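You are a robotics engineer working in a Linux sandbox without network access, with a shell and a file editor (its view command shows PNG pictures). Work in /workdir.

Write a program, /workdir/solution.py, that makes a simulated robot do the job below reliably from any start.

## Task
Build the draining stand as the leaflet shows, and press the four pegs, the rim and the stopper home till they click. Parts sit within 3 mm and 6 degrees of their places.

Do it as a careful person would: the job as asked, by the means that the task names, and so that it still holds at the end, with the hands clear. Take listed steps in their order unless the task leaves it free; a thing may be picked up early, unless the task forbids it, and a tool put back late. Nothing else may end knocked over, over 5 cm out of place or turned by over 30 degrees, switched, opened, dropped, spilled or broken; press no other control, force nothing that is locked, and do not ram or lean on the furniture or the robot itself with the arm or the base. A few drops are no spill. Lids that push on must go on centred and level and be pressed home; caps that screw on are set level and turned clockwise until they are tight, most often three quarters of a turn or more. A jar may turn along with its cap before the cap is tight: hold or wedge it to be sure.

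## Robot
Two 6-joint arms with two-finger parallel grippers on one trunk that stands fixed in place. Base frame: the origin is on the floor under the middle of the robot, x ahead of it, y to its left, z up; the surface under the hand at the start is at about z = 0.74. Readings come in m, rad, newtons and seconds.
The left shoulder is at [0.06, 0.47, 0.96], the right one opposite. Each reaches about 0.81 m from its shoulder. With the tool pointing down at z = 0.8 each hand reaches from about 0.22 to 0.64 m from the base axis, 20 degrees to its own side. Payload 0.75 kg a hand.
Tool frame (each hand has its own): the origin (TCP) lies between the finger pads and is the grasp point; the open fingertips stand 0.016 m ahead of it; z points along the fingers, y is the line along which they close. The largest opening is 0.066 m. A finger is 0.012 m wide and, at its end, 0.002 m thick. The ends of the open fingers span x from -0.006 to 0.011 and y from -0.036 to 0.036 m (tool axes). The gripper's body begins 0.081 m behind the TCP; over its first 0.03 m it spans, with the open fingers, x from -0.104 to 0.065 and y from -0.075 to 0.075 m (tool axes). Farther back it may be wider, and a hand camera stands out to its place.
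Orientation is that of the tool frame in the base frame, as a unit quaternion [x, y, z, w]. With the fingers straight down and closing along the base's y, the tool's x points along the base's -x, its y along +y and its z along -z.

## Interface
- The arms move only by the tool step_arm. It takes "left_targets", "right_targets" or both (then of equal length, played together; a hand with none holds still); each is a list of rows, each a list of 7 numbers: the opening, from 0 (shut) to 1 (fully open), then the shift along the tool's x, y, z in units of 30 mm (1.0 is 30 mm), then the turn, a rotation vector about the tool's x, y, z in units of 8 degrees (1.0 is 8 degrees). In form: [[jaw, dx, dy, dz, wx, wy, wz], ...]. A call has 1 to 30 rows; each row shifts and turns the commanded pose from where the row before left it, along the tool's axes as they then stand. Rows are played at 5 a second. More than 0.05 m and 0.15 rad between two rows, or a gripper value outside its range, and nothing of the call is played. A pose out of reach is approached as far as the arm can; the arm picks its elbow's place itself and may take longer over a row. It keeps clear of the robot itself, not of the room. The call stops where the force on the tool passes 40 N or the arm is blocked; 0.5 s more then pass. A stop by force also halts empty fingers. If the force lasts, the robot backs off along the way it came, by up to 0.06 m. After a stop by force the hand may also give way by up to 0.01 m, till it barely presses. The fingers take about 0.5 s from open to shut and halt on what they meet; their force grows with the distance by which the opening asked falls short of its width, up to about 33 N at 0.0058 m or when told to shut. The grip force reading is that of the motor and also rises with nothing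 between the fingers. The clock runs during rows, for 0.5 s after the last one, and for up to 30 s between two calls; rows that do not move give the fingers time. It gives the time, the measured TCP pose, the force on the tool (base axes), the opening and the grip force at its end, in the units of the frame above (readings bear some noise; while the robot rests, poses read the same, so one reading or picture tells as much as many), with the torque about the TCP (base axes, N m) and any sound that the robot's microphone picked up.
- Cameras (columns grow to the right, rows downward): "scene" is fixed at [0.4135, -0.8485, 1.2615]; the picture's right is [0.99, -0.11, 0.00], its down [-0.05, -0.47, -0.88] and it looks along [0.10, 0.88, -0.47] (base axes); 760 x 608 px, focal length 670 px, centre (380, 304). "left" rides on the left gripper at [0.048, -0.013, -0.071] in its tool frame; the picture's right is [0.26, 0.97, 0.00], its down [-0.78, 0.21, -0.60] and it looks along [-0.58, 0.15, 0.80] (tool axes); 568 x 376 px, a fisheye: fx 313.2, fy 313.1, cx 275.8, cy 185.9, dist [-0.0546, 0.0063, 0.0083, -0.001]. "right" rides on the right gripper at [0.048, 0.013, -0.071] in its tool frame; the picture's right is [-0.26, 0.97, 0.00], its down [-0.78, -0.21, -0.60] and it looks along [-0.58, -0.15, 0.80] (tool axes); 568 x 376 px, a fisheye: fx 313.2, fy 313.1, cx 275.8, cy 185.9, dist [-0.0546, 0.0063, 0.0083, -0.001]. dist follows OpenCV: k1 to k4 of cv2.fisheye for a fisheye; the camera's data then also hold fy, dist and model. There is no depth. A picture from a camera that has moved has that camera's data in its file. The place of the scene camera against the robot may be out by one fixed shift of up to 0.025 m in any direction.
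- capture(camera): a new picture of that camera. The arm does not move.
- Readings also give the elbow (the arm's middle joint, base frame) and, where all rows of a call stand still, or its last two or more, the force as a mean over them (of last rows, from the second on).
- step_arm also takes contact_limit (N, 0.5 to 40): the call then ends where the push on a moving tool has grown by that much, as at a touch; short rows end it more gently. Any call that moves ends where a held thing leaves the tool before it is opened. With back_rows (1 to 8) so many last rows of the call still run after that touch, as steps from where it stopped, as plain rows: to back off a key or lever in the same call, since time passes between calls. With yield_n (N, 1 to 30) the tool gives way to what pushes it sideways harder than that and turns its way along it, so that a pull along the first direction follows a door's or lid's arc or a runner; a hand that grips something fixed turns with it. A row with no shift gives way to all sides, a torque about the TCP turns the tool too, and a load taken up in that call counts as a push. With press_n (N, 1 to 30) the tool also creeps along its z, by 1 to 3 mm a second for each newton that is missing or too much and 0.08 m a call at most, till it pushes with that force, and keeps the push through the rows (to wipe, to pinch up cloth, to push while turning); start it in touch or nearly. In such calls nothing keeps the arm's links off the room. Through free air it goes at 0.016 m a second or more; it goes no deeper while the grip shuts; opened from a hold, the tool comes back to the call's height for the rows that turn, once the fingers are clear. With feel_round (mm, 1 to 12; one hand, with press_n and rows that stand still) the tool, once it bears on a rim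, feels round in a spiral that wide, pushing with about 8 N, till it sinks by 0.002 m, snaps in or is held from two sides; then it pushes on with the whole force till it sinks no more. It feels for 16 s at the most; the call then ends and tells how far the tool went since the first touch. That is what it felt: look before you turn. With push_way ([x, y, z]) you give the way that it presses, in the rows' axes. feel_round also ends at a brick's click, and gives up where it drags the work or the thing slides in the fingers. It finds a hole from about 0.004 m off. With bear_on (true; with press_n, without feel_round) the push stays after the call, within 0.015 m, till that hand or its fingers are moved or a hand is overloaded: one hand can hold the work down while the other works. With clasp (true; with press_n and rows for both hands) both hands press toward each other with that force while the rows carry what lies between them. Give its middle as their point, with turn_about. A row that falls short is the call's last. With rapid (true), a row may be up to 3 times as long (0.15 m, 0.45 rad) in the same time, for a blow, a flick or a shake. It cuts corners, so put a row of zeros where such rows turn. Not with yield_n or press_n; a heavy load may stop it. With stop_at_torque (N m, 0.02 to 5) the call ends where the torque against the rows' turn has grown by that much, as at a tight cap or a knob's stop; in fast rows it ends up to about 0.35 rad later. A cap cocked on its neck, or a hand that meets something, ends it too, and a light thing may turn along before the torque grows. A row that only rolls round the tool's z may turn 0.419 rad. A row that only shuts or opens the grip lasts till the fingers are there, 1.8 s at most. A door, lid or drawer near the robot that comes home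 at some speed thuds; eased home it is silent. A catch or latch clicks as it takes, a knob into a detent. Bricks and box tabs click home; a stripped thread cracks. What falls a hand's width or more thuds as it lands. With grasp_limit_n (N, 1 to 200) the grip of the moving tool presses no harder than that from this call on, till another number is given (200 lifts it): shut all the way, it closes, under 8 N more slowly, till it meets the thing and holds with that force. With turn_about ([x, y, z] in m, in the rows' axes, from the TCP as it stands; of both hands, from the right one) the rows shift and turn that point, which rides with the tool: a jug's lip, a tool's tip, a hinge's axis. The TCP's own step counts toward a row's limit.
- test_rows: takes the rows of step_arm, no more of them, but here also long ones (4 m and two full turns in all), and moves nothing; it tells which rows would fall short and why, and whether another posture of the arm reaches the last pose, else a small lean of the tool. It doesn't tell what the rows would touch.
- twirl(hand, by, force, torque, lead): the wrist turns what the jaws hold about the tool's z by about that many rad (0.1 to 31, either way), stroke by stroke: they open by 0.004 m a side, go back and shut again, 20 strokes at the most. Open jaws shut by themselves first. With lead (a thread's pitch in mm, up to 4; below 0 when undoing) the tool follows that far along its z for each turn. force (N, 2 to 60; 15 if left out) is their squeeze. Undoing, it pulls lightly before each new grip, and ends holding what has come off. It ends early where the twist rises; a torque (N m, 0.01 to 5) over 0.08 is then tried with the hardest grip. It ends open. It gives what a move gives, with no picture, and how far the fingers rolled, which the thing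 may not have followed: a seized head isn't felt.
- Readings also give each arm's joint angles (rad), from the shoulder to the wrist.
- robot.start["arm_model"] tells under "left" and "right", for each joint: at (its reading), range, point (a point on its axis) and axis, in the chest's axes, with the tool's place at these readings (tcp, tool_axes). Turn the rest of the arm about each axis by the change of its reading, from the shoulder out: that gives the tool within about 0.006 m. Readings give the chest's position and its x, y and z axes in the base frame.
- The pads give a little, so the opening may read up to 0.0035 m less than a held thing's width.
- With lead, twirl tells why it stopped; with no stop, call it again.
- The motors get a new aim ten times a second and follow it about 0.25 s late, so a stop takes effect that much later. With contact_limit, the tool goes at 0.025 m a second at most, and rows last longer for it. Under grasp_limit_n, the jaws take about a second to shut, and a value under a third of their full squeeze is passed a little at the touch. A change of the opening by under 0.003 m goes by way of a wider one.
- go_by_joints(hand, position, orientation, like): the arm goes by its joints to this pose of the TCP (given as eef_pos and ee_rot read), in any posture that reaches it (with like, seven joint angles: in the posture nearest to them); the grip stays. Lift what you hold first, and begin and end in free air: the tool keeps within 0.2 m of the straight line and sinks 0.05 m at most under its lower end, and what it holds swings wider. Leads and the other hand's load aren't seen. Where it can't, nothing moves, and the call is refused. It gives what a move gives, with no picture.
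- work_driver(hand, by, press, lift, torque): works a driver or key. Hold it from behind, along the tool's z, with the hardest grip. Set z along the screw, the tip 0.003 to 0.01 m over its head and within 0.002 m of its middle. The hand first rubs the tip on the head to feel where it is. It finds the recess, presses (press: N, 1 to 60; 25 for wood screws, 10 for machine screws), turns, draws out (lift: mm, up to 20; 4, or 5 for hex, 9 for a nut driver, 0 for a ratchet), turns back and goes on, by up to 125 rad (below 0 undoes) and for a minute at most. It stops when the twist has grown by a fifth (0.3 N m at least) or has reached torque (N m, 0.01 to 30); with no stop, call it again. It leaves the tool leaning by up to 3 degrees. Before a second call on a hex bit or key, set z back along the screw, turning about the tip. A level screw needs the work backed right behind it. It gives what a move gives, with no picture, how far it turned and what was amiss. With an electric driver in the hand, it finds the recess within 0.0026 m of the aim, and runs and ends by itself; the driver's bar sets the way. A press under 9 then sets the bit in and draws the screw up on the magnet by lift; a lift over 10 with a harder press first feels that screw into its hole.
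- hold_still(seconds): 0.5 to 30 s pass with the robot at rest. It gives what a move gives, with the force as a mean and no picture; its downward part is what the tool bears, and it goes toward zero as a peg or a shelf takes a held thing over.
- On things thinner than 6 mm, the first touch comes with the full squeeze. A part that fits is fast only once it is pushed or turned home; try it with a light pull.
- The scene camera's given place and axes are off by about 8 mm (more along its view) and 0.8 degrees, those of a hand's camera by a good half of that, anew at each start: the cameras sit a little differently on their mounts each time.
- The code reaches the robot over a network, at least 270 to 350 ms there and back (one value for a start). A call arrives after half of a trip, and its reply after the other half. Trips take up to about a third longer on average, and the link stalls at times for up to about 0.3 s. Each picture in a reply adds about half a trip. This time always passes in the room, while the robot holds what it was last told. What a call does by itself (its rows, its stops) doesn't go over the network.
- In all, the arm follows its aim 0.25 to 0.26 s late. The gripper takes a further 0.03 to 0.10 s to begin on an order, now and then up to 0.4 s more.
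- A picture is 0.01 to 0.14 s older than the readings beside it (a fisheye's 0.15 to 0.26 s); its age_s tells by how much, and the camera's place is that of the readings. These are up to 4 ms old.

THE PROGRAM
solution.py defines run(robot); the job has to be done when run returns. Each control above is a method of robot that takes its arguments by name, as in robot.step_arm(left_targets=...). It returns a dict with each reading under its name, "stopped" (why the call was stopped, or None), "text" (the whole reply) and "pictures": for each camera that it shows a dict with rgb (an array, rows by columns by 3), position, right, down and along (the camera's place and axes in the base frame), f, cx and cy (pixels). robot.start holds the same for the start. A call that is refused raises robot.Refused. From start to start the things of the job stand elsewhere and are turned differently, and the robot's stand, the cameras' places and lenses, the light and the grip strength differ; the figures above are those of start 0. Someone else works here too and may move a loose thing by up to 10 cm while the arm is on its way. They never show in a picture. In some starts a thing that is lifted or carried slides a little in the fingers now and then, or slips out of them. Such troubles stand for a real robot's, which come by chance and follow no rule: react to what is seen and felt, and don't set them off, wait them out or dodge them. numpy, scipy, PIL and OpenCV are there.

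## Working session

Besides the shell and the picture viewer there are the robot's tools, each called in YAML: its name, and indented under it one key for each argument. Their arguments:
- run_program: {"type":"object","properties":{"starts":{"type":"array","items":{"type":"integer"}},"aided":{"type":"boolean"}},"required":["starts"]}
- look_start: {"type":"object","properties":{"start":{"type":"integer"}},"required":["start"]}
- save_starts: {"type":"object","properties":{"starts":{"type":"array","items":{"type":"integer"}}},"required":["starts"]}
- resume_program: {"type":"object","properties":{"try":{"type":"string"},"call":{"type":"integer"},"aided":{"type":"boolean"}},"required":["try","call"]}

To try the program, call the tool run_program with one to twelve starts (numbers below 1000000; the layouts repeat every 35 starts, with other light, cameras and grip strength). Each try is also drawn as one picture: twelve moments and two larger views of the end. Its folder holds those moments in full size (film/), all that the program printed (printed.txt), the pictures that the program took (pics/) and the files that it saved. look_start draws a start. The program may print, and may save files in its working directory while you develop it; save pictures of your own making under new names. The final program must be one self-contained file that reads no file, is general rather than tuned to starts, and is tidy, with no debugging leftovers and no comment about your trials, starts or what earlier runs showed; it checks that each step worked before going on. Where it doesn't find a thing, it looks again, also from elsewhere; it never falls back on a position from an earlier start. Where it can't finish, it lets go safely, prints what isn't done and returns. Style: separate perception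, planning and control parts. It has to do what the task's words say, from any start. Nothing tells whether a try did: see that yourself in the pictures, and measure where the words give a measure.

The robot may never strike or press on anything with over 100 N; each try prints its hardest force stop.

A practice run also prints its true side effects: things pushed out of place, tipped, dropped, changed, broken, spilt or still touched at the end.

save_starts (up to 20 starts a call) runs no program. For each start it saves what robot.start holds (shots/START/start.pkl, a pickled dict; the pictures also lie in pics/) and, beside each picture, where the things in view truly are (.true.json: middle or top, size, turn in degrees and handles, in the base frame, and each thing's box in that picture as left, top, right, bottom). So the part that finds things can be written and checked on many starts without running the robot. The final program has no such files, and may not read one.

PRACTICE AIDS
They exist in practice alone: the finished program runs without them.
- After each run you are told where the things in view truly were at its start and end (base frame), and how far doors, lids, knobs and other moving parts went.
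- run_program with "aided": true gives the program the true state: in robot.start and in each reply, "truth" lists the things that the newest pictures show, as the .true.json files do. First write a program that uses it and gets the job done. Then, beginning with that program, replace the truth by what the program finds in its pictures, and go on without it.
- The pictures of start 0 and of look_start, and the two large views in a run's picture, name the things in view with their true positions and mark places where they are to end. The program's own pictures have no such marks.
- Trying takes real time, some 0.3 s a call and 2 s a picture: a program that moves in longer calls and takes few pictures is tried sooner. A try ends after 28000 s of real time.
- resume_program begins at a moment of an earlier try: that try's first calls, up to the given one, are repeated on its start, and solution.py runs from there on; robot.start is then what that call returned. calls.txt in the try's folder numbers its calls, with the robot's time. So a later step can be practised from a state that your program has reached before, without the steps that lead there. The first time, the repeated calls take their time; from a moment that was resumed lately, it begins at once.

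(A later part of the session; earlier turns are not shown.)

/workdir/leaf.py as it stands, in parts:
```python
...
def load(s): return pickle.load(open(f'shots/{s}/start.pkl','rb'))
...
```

```bash
cd /workdir; cat > dev/lib0.py <<'E'
import numpy as np, pickle
from scipy.spatial.transform import Rotation as Ro
IDX=[0,1,3,4,5,6]
def rot(v):
    return Ro.from_rotvec(v).as_matrix()
def mk(R,p):
    T=np.eye(4); T[:3,:3]=R; T[:3,3]=p; return T
def rv(R): return Ro.from_matrix(R).as_rotvec()
def pose(r,h): return mk(Ro.from_quat(r[h+'_ee_rot']).as_matrix(),r[h+'_eef_pos'])
DOWN=np.diag([-1.,1,-1])
def tool(p,yaw=0,lean=0,roll=0):
    return mk(rot([0,0,np.radians(yaw)])@rot([0,-np.radians(lean),0])@rot([np.radians(roll),0,0])@DOWN,p)
class H:
    def __init__(s,robot,h,log):
        s.r=robot;s.h=h;s.cmd=pose(robot.start,h);s.jaw=1;s.last=robot.start;s.log=log
    def rows(s,poses,jaw=None,**kw):
        if jaw is not None: s.jaw=jaw
        for k in range(0,len(poses),30):
            rows=[]
            for P in poses[k:k+30]:
                D=np.linalg.inv(s.cmd)@P
                rows.append([float(s.jaw)]+list(map(float,D[:3,3]/.03))+list(map(float,rv(D[:3,:3])/np.radians(8)))); s.cmd=P.copy()
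            s.last=s.r.step_arm(**{s.h+'_targets':rows},**kw)
            s.log.append(('move',s.h,s.cmd.copy(),{k:v for k,v in s.last.items() if k not in('pictures','truth')}))
            if s.last['stopped']: print('STOP',s.last['stopped']); break
        return s.last
    def path(s,G,step=.04,A=None):
        A=s.cmd if A is None else A
        w=rv(G[:3,:3]@A[:3,:3].T); n=int(max(1,np.ceil(np.linalg.norm(G[:3,3]-A[:3,3])/step),np.ceil(np.linalg.norm(w)/(.14*step/.04))))
        return [mk(rot(w*t)@A[:3,:3],A[:3,3]+(G[:3,3]-A[:3,3])*t) for t in np.arange(1,n+1)/n]
    def to(s,G,jaw=None,step=.04,still=2,**kw):
        return s.rows(s.path(G,step)+[G]*still,jaw,**kw)
    def meas(s): return pose(s.last,s.h)
    def shot(s,tag=''):
        c=s.r.capture(camera=s.h)
        s.log.append(('pic',s.h,tag,c['pictures'][s.h],c.get('truth'),{k:v for k,v in s.last.items() if k not in('pictures','truth')}))
        return c['pictures'][s.h]
E
cat > solution.py <<'E'
import sys; sys.path.insert(0,'/workdir/dev')
from lib0 import *
def run(robot):
    log=[]; L=H(robot,'left',log); R=H(robot,'right',log)
    R.to(tool([.3,-.45,1.0]))
    def view(h,p,yaw=0,lean=0,tag='',jaw=None):
        G=tool(p,yaw,lean); h.to(G,jaw,still=4); h.shot(tag); print(tag,np.round(1000*(h.meas()[:3,3]-G[:3,3]),1))
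    view(L,[.38,.28,.95],tag='rails high')
    view(L,[.385,.28,.82],tag='rails low')
    view(L,[.385,.36,.80],tag='rails end')
    view(L,[.40,.28,.83],-90,tag='rails along')
    view(L,[.44,.28,.90],0,tag='hoops')
    view(L,[.45,.2,.88],0,tag='hoops2')
    view(L,[.53,.13,.90],60,tag='hoops side')
    view(L,[.46,.12,.93],-30,tag='base high')
    view(L,[.46,.11,.81],-30,tag='base studs')
    view(L,[.52,.11,.81],-30,10,tag='base studs2')
    view(L,[.37,.05,.82],0,tag='bar')
    view(L,[.37,.05,.84],-80,tag='bar2')
    view(L,[.52,.05,.95],-20,50,tag='leaflet')
    view(L,[.58,.05,.92],-10,60,tag='leaflet2')
    view(L,[.4,.3,1.0],0,0,tag='left high')
    view(L,[.4,.3,1.0],0,0,tag='left shut',jaw=0)
    view(L,[.4,.3,1.0],0,0,tag='left half',jaw=.3)
    view(R,[.4,-.25,1.0],tag='right high')
    view(R,[.47,-.08,.93],30,tag='base high')
    view(R,[.46,-.085,.82],20,tag='spout')
    view(R,[.55,-.09,.82],20,20,tag='cup')
    view(R,[.45,-.1,.90],0,0,tag='via')
    view(R,[.48,-.2,.89],0,0,tag='pegs')
    view(R,[.40,-.3,.90],0,0,tag='sleeve')
    view(R,[.39,-.31,.80],0,0,tag='grid')
    view(R,[.40,-.25,.81],0,0,tag='stopper')
    view(R,[.38,-.42,.81],0,0,tag='via')
    view(R,[.42,-.42,.80],0,20,tag='rim')
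    view(R,[.46,-.42,.80],0,0,tag='rim2')
    view(R,[.46,-.42,.95],0,0,tag='up')
    view(R,[.48,-.283,.88],0,0,tag='sleeve top')
    pickle.dump(log,open('log.pkl','wb'))
E
```

```text
(no output)
```

run_program:
  starts: [8]
  aided: true

```text
start 8: the program ran to its end; ended at 107 s after 63 calls; force stops 0; side effects: none; picture: runs/005_start8/film.png
truly, at the start (base frame, m): draining base middle [0.525, 0.015, 0.763], turned -90.0 degrees; plate rail middle [0.365, 0.28, 0.761], turned -90.0 degrees; plate rail middle [0.42, 0.28, 0.761], turned -90.0 degrees; peg bar middle [0.37, 0.015, 0.762], turned -90.0 degrees; plate hoop middle [0.55, 0.385, 0.802], turned -90.0 degrees; plate hoop middle [0.55, 0.349, 0.802], turned -90.0 degrees; plate hoop middle [0.55, 0.313, 0.802], turned -90.0 degrees; plate hoop middle [0.55, 0.277, 0.802], turned -90.0 degrees; plate hoop middle [0.55, 0.241, 0.802], turned -90.0 degrees; plate hoop middle [0.55, 0.205, 0.802], turned -90.0 degrees; drain grid middle [0.398, -0.308, 0.756], turned 3.0 degrees; cutlery sleeve middle [0.481, -0.283, 0.794], turned 14.0 degrees; glass peg middle [0.585, -0.197, 0.806], turned -90.0 degrees; glass peg middle [0.585, -0.242, 0.806], turned -90.0 degrees; glass peg middle [0.585, -0.287, 0.806], turned -90.0 degrees; glass peg middle [0.585, -0.332, 0.806], turned -90.0 degrees
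truly, at the end (base frame, m): draining base middle [0.525, 0.015, 0.763], turned -90.0 degrees; plate rail middle [0.365, 0.28, 0.761], turned -90.0 degrees; plate rail middle [0.42, 0.28, 0.761], turned -90.0 degrees; peg bar middle [0.37, 0.015, 0.762], turned -90.0 degrees; plate hoop middle [0.55, 0.385, 0.802], turned -90.0 degrees; plate hoop middle [0.55, 0.349, 0.802], turned -90.0 degrees; plate hoop middle [0.55, 0.313, 0.802], turned -90.0 degrees; plate hoop middle [0.55, 0.277, 0.802], turned -90.0 degrees; plate hoop middle [0.55, 0.241, 0.802], turned -90.0 degrees; plate hoop middle [0.55, 0.205, 0.802], turned -90.0 degrees; drain grid middle [0.398, -0.308, 0.756], turned 3.0 degrees; cutlery sleeve middle [0.481, -0.283, 0.794], turned 14.0 degrees; glass peg middle [0.585, -0.197, 0.806], turned -90.0 degrees; glass peg middle [0.585, -0.242, 0.806], turned -90.0 degrees; glass peg middle [0.585, -0.287, 0.806], turned -90.0 degrees; glass peg middle [0.585, -0.332, 0.806], turned -90.0 degrees
rails high [-0.4 -1.6 -5.9]
rails low [ 1.4 -3.6  5.9]
rails end [-1.9 -3.5 -4.8]
rails along [-0.2 -0.1  3.2]
hoops [-3.  -0.8 -7.1]
hoops2 [ 0.1 -0.2  2.7]
hoops side [0.4 0.  2.1]
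base high [  0.8   0.8 -16.1]
base studs [ 3.3 -1.8  6.4]
base studs2 [-1.5 -1.8  2.1]
bar [  0.6   2.4 -16.6]
bar2 [ -2.1   4.3 -18.4]
leaflet [-0.6  1.6 -9.6]
leaflet2 [-2.7 -2.5  1.4]
left high [ 1.4 -2.9 -7.3]
left shut [ 0.3 -2.1 -7. ]
left half [ 0.2 -2.  -6.7]
right high [-0.2 -0.9  3.9]
base high [ 0.9 -0.7  3.9]
spout [ 0.3 -1.  -1.5]
cup [-2.2  0.4  3.2]
via [  0.   -2.2 -17. ]
pegs [ -2.5   1.  -15.8]
sleeve [-2.1  0.2 -7.1]
grid [3.1 3.3 6.9]
stopper [-0.2  0.2  4.8]
via [-3.1  2.7 -5.6]
rim [ 0.3  1.5 -2.1]
rim2 [-1.6  3.5  3.2]
up [ -2.3   1.8 -13.7]
sleeve top [-2.5 -0.8  3. ]
```

```bash
cd /workdir; cat > dev/sheet.py <<'E'
import pickle,sys,cv2,numpy as np
def sheet(ims,out,cols=3,scale=1):
    ims=[cv2.resize(i,None,fx=scale,fy=scale,interpolation=cv2.INTER_CUBIC) if scale!=1 else i for i in ims]
    while len(ims)%cols: ims.append(np.zeros_like(ims[0]))
    cv2.imwrite(out,np.vstack([np.hstack(ims[i:i+cols]) for i in range(0,len(ims),cols)]))
if __name__=='__main__':
    log=pickle.load(open(sys.argv[1],'rb')); pics=[e for e in log if e[0]=='pic']
    sel=eval(sys.argv[2]); ims=[]
    for i in sel:
        im=pics[i][3]['rgb'][:,:,::-1].copy(); cv2.putText(im,f'{i} {pics[i][2]}',(5,370),0,.6,(0,0,255),2); ims.append(im)
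    sheet(ims,'/workdir/v/s.png',int(sys.argv[3]) if len(sys.argv)>3 else 3,float(sys.argv[4]) if len(sys.argv)>4 else 1)
E
python3 dev/sheet.py runs/005_start8/log.pkl "range(0,12)" 3
```

```text
(no output)
```

View /workdir/v/s.png

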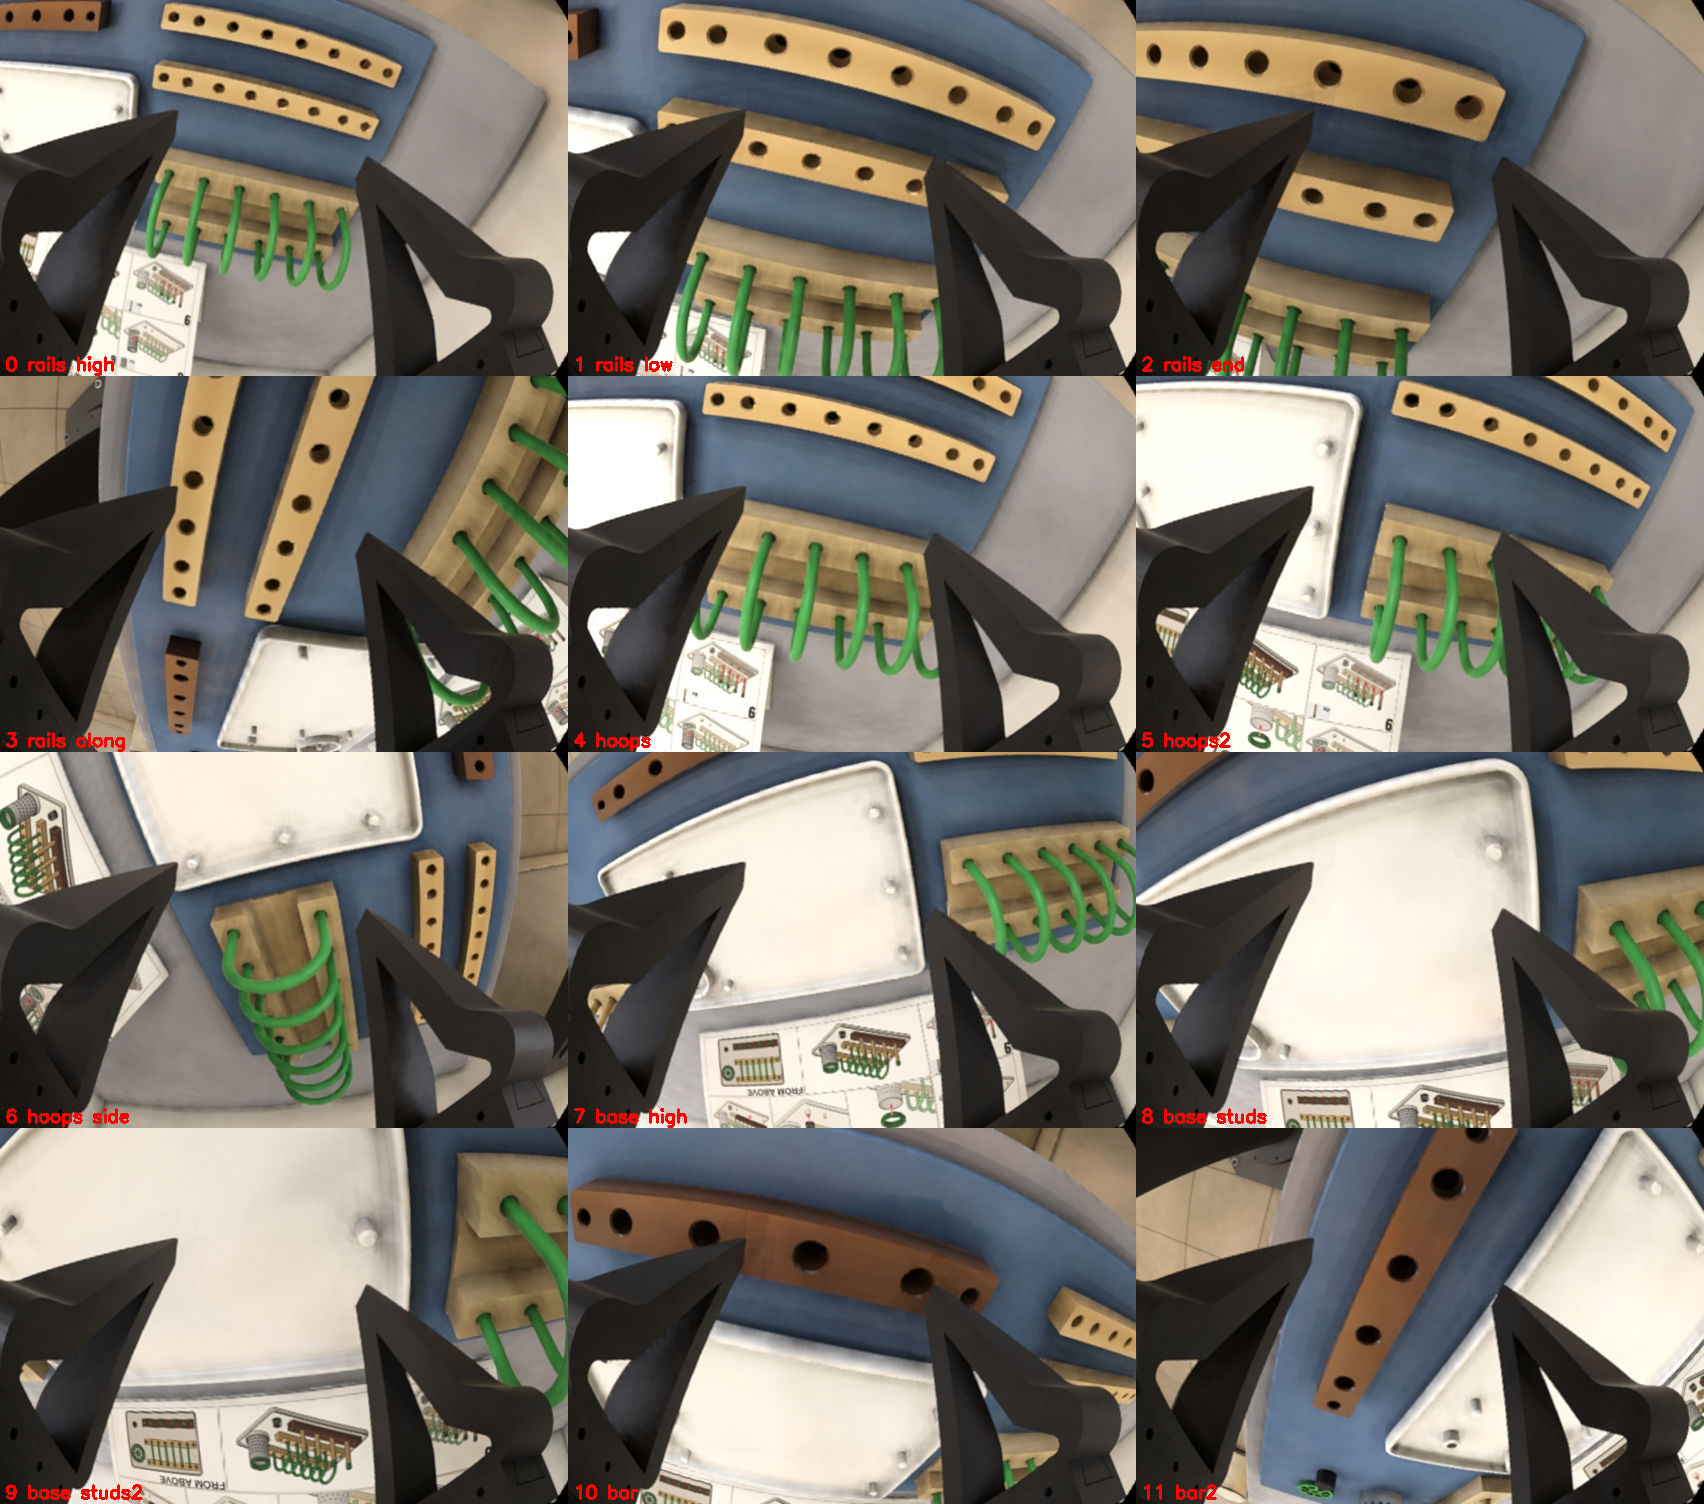

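```bash
cd /workdir; python3 dev/sheet.py runs/005_start8/log.pkl "[15,17,18,19,20,22,23,24,25,27,28,30]" 3
```

```text
(no output)
```

View /workdir/v/s.png

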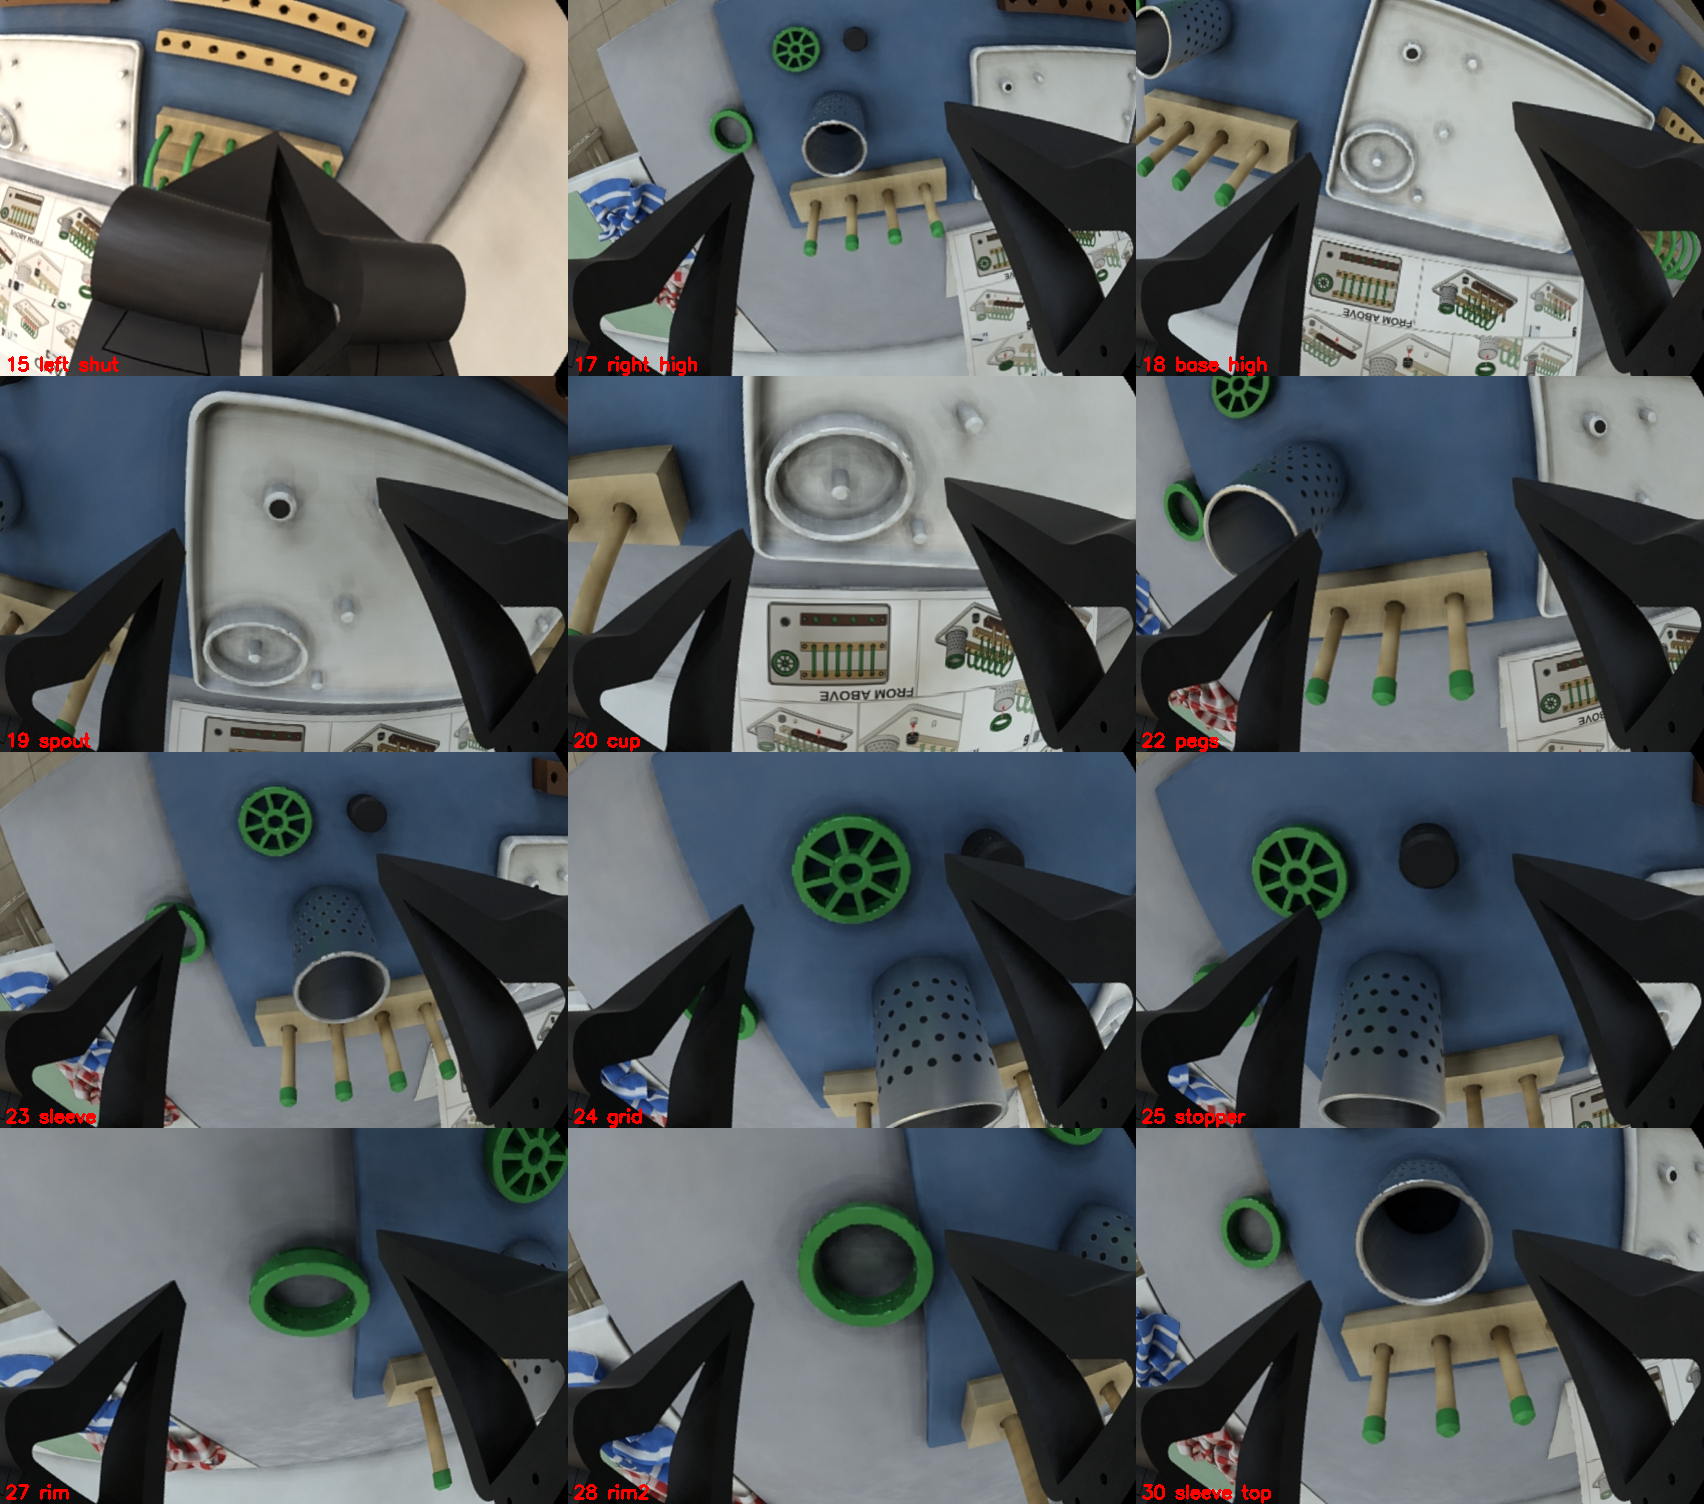

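```bash
cd /workdir; python3 - <<'E'
import pickle,cv2,numpy as np
log=pickle.load(open('runs/005_start8/log.pkl','rb')); pics=[e for e in log if e[0]=='pic']
ims=[cv2.resize(pics[i][3]['rgb'][::-1,::-1,::-1],None,fx=2,fy=2,interpolation=cv2.INTER_CUBIC) for i in (12,13)]
cv2.imwrite('v/s.png',np.vstack(ims))
E
```

```text
(no output)
```

View /workdir/v/s.png

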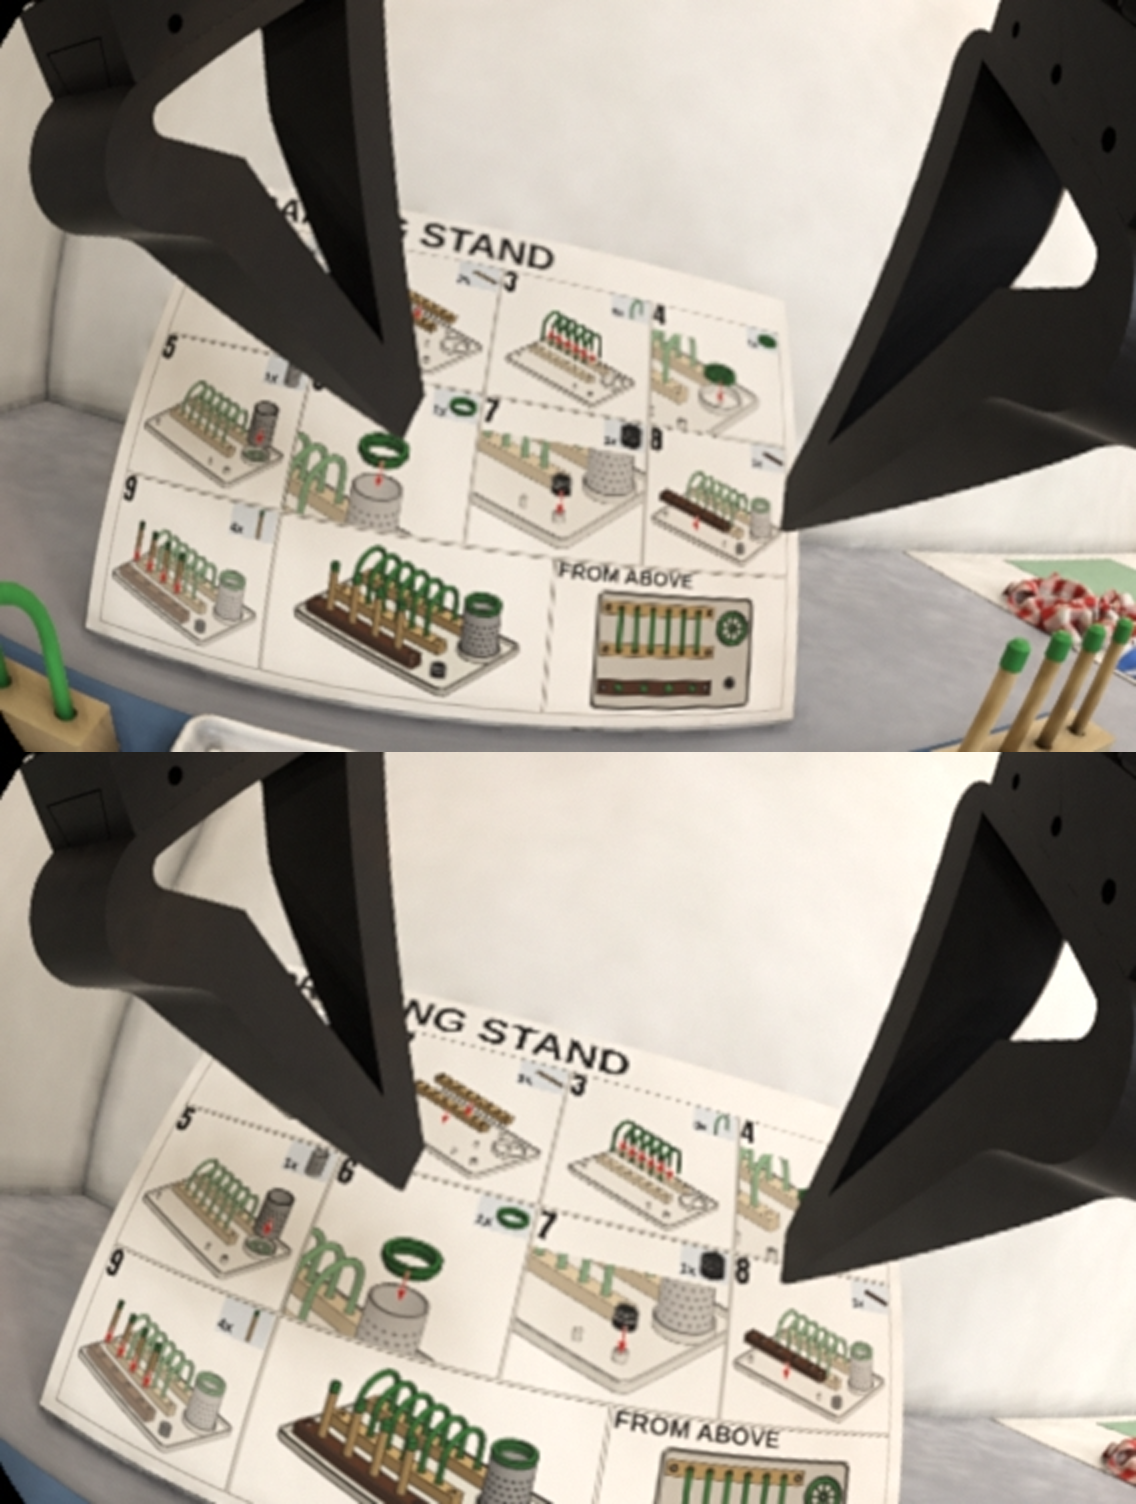

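```bash
cd /workdir; python3 - <<'E'
import pickle,cv2,numpy as np
log=pickle.load(open('runs/005_start8/log.pkl','rb')); pics=[e for e in log if e[0]=='pic']
def crop(i,x,y,w=140,h=110,s=4): return cv2.resize(pics[i][3]['rgb'][y:y+h,x:x+w,::-1],None,fx=s,fy=s,interpolation=cv2.INTER_CUBIC)
ims=[crop(2,240,45),crop(10,310,105),crop(19,180,5),crop(19,205,80),crop(20,195,30,168,132,10/3),crop(8,310,0),crop(28,225,70,168,132,10/3),crop(25,220,50),crop(22,190,215,168,132,10/3)]
cv2.imwrite('v/s.png',np.vstack([np.hstack(ims[i:i+3]) for i in (0,3,6)]))
import matplotlib
E
python3 - <<'E'
import pickle,cv2,numpy as np
ims=[]
for s in range(35):
    d=pickle.load(open(f'/workdir/shots/{s}/start.pkl','rb'))
    im=cv2.resize(d['pictures']['left' if s%2 else 'right']['rgb'][:,:,::-1],None,fx=.5,fy=.5,interpolation=cv2.INTER_AREA); cv2.putText(im,str(s),(5,180),0,.6,(0,0,255),2); ims.append(im)
ims.append(ims[0]*0)
cv2.imwrite('/workdir/v/s2.png',np.vstack([np.hstack(ims[i:i+6]) for i in range(0,36,6)]))
E
```

```text
Traceback (most recent call last):
  File "<stdin>", line 6, in <module>
ModuleNotFoundError: No module named 'matplotlib'
```

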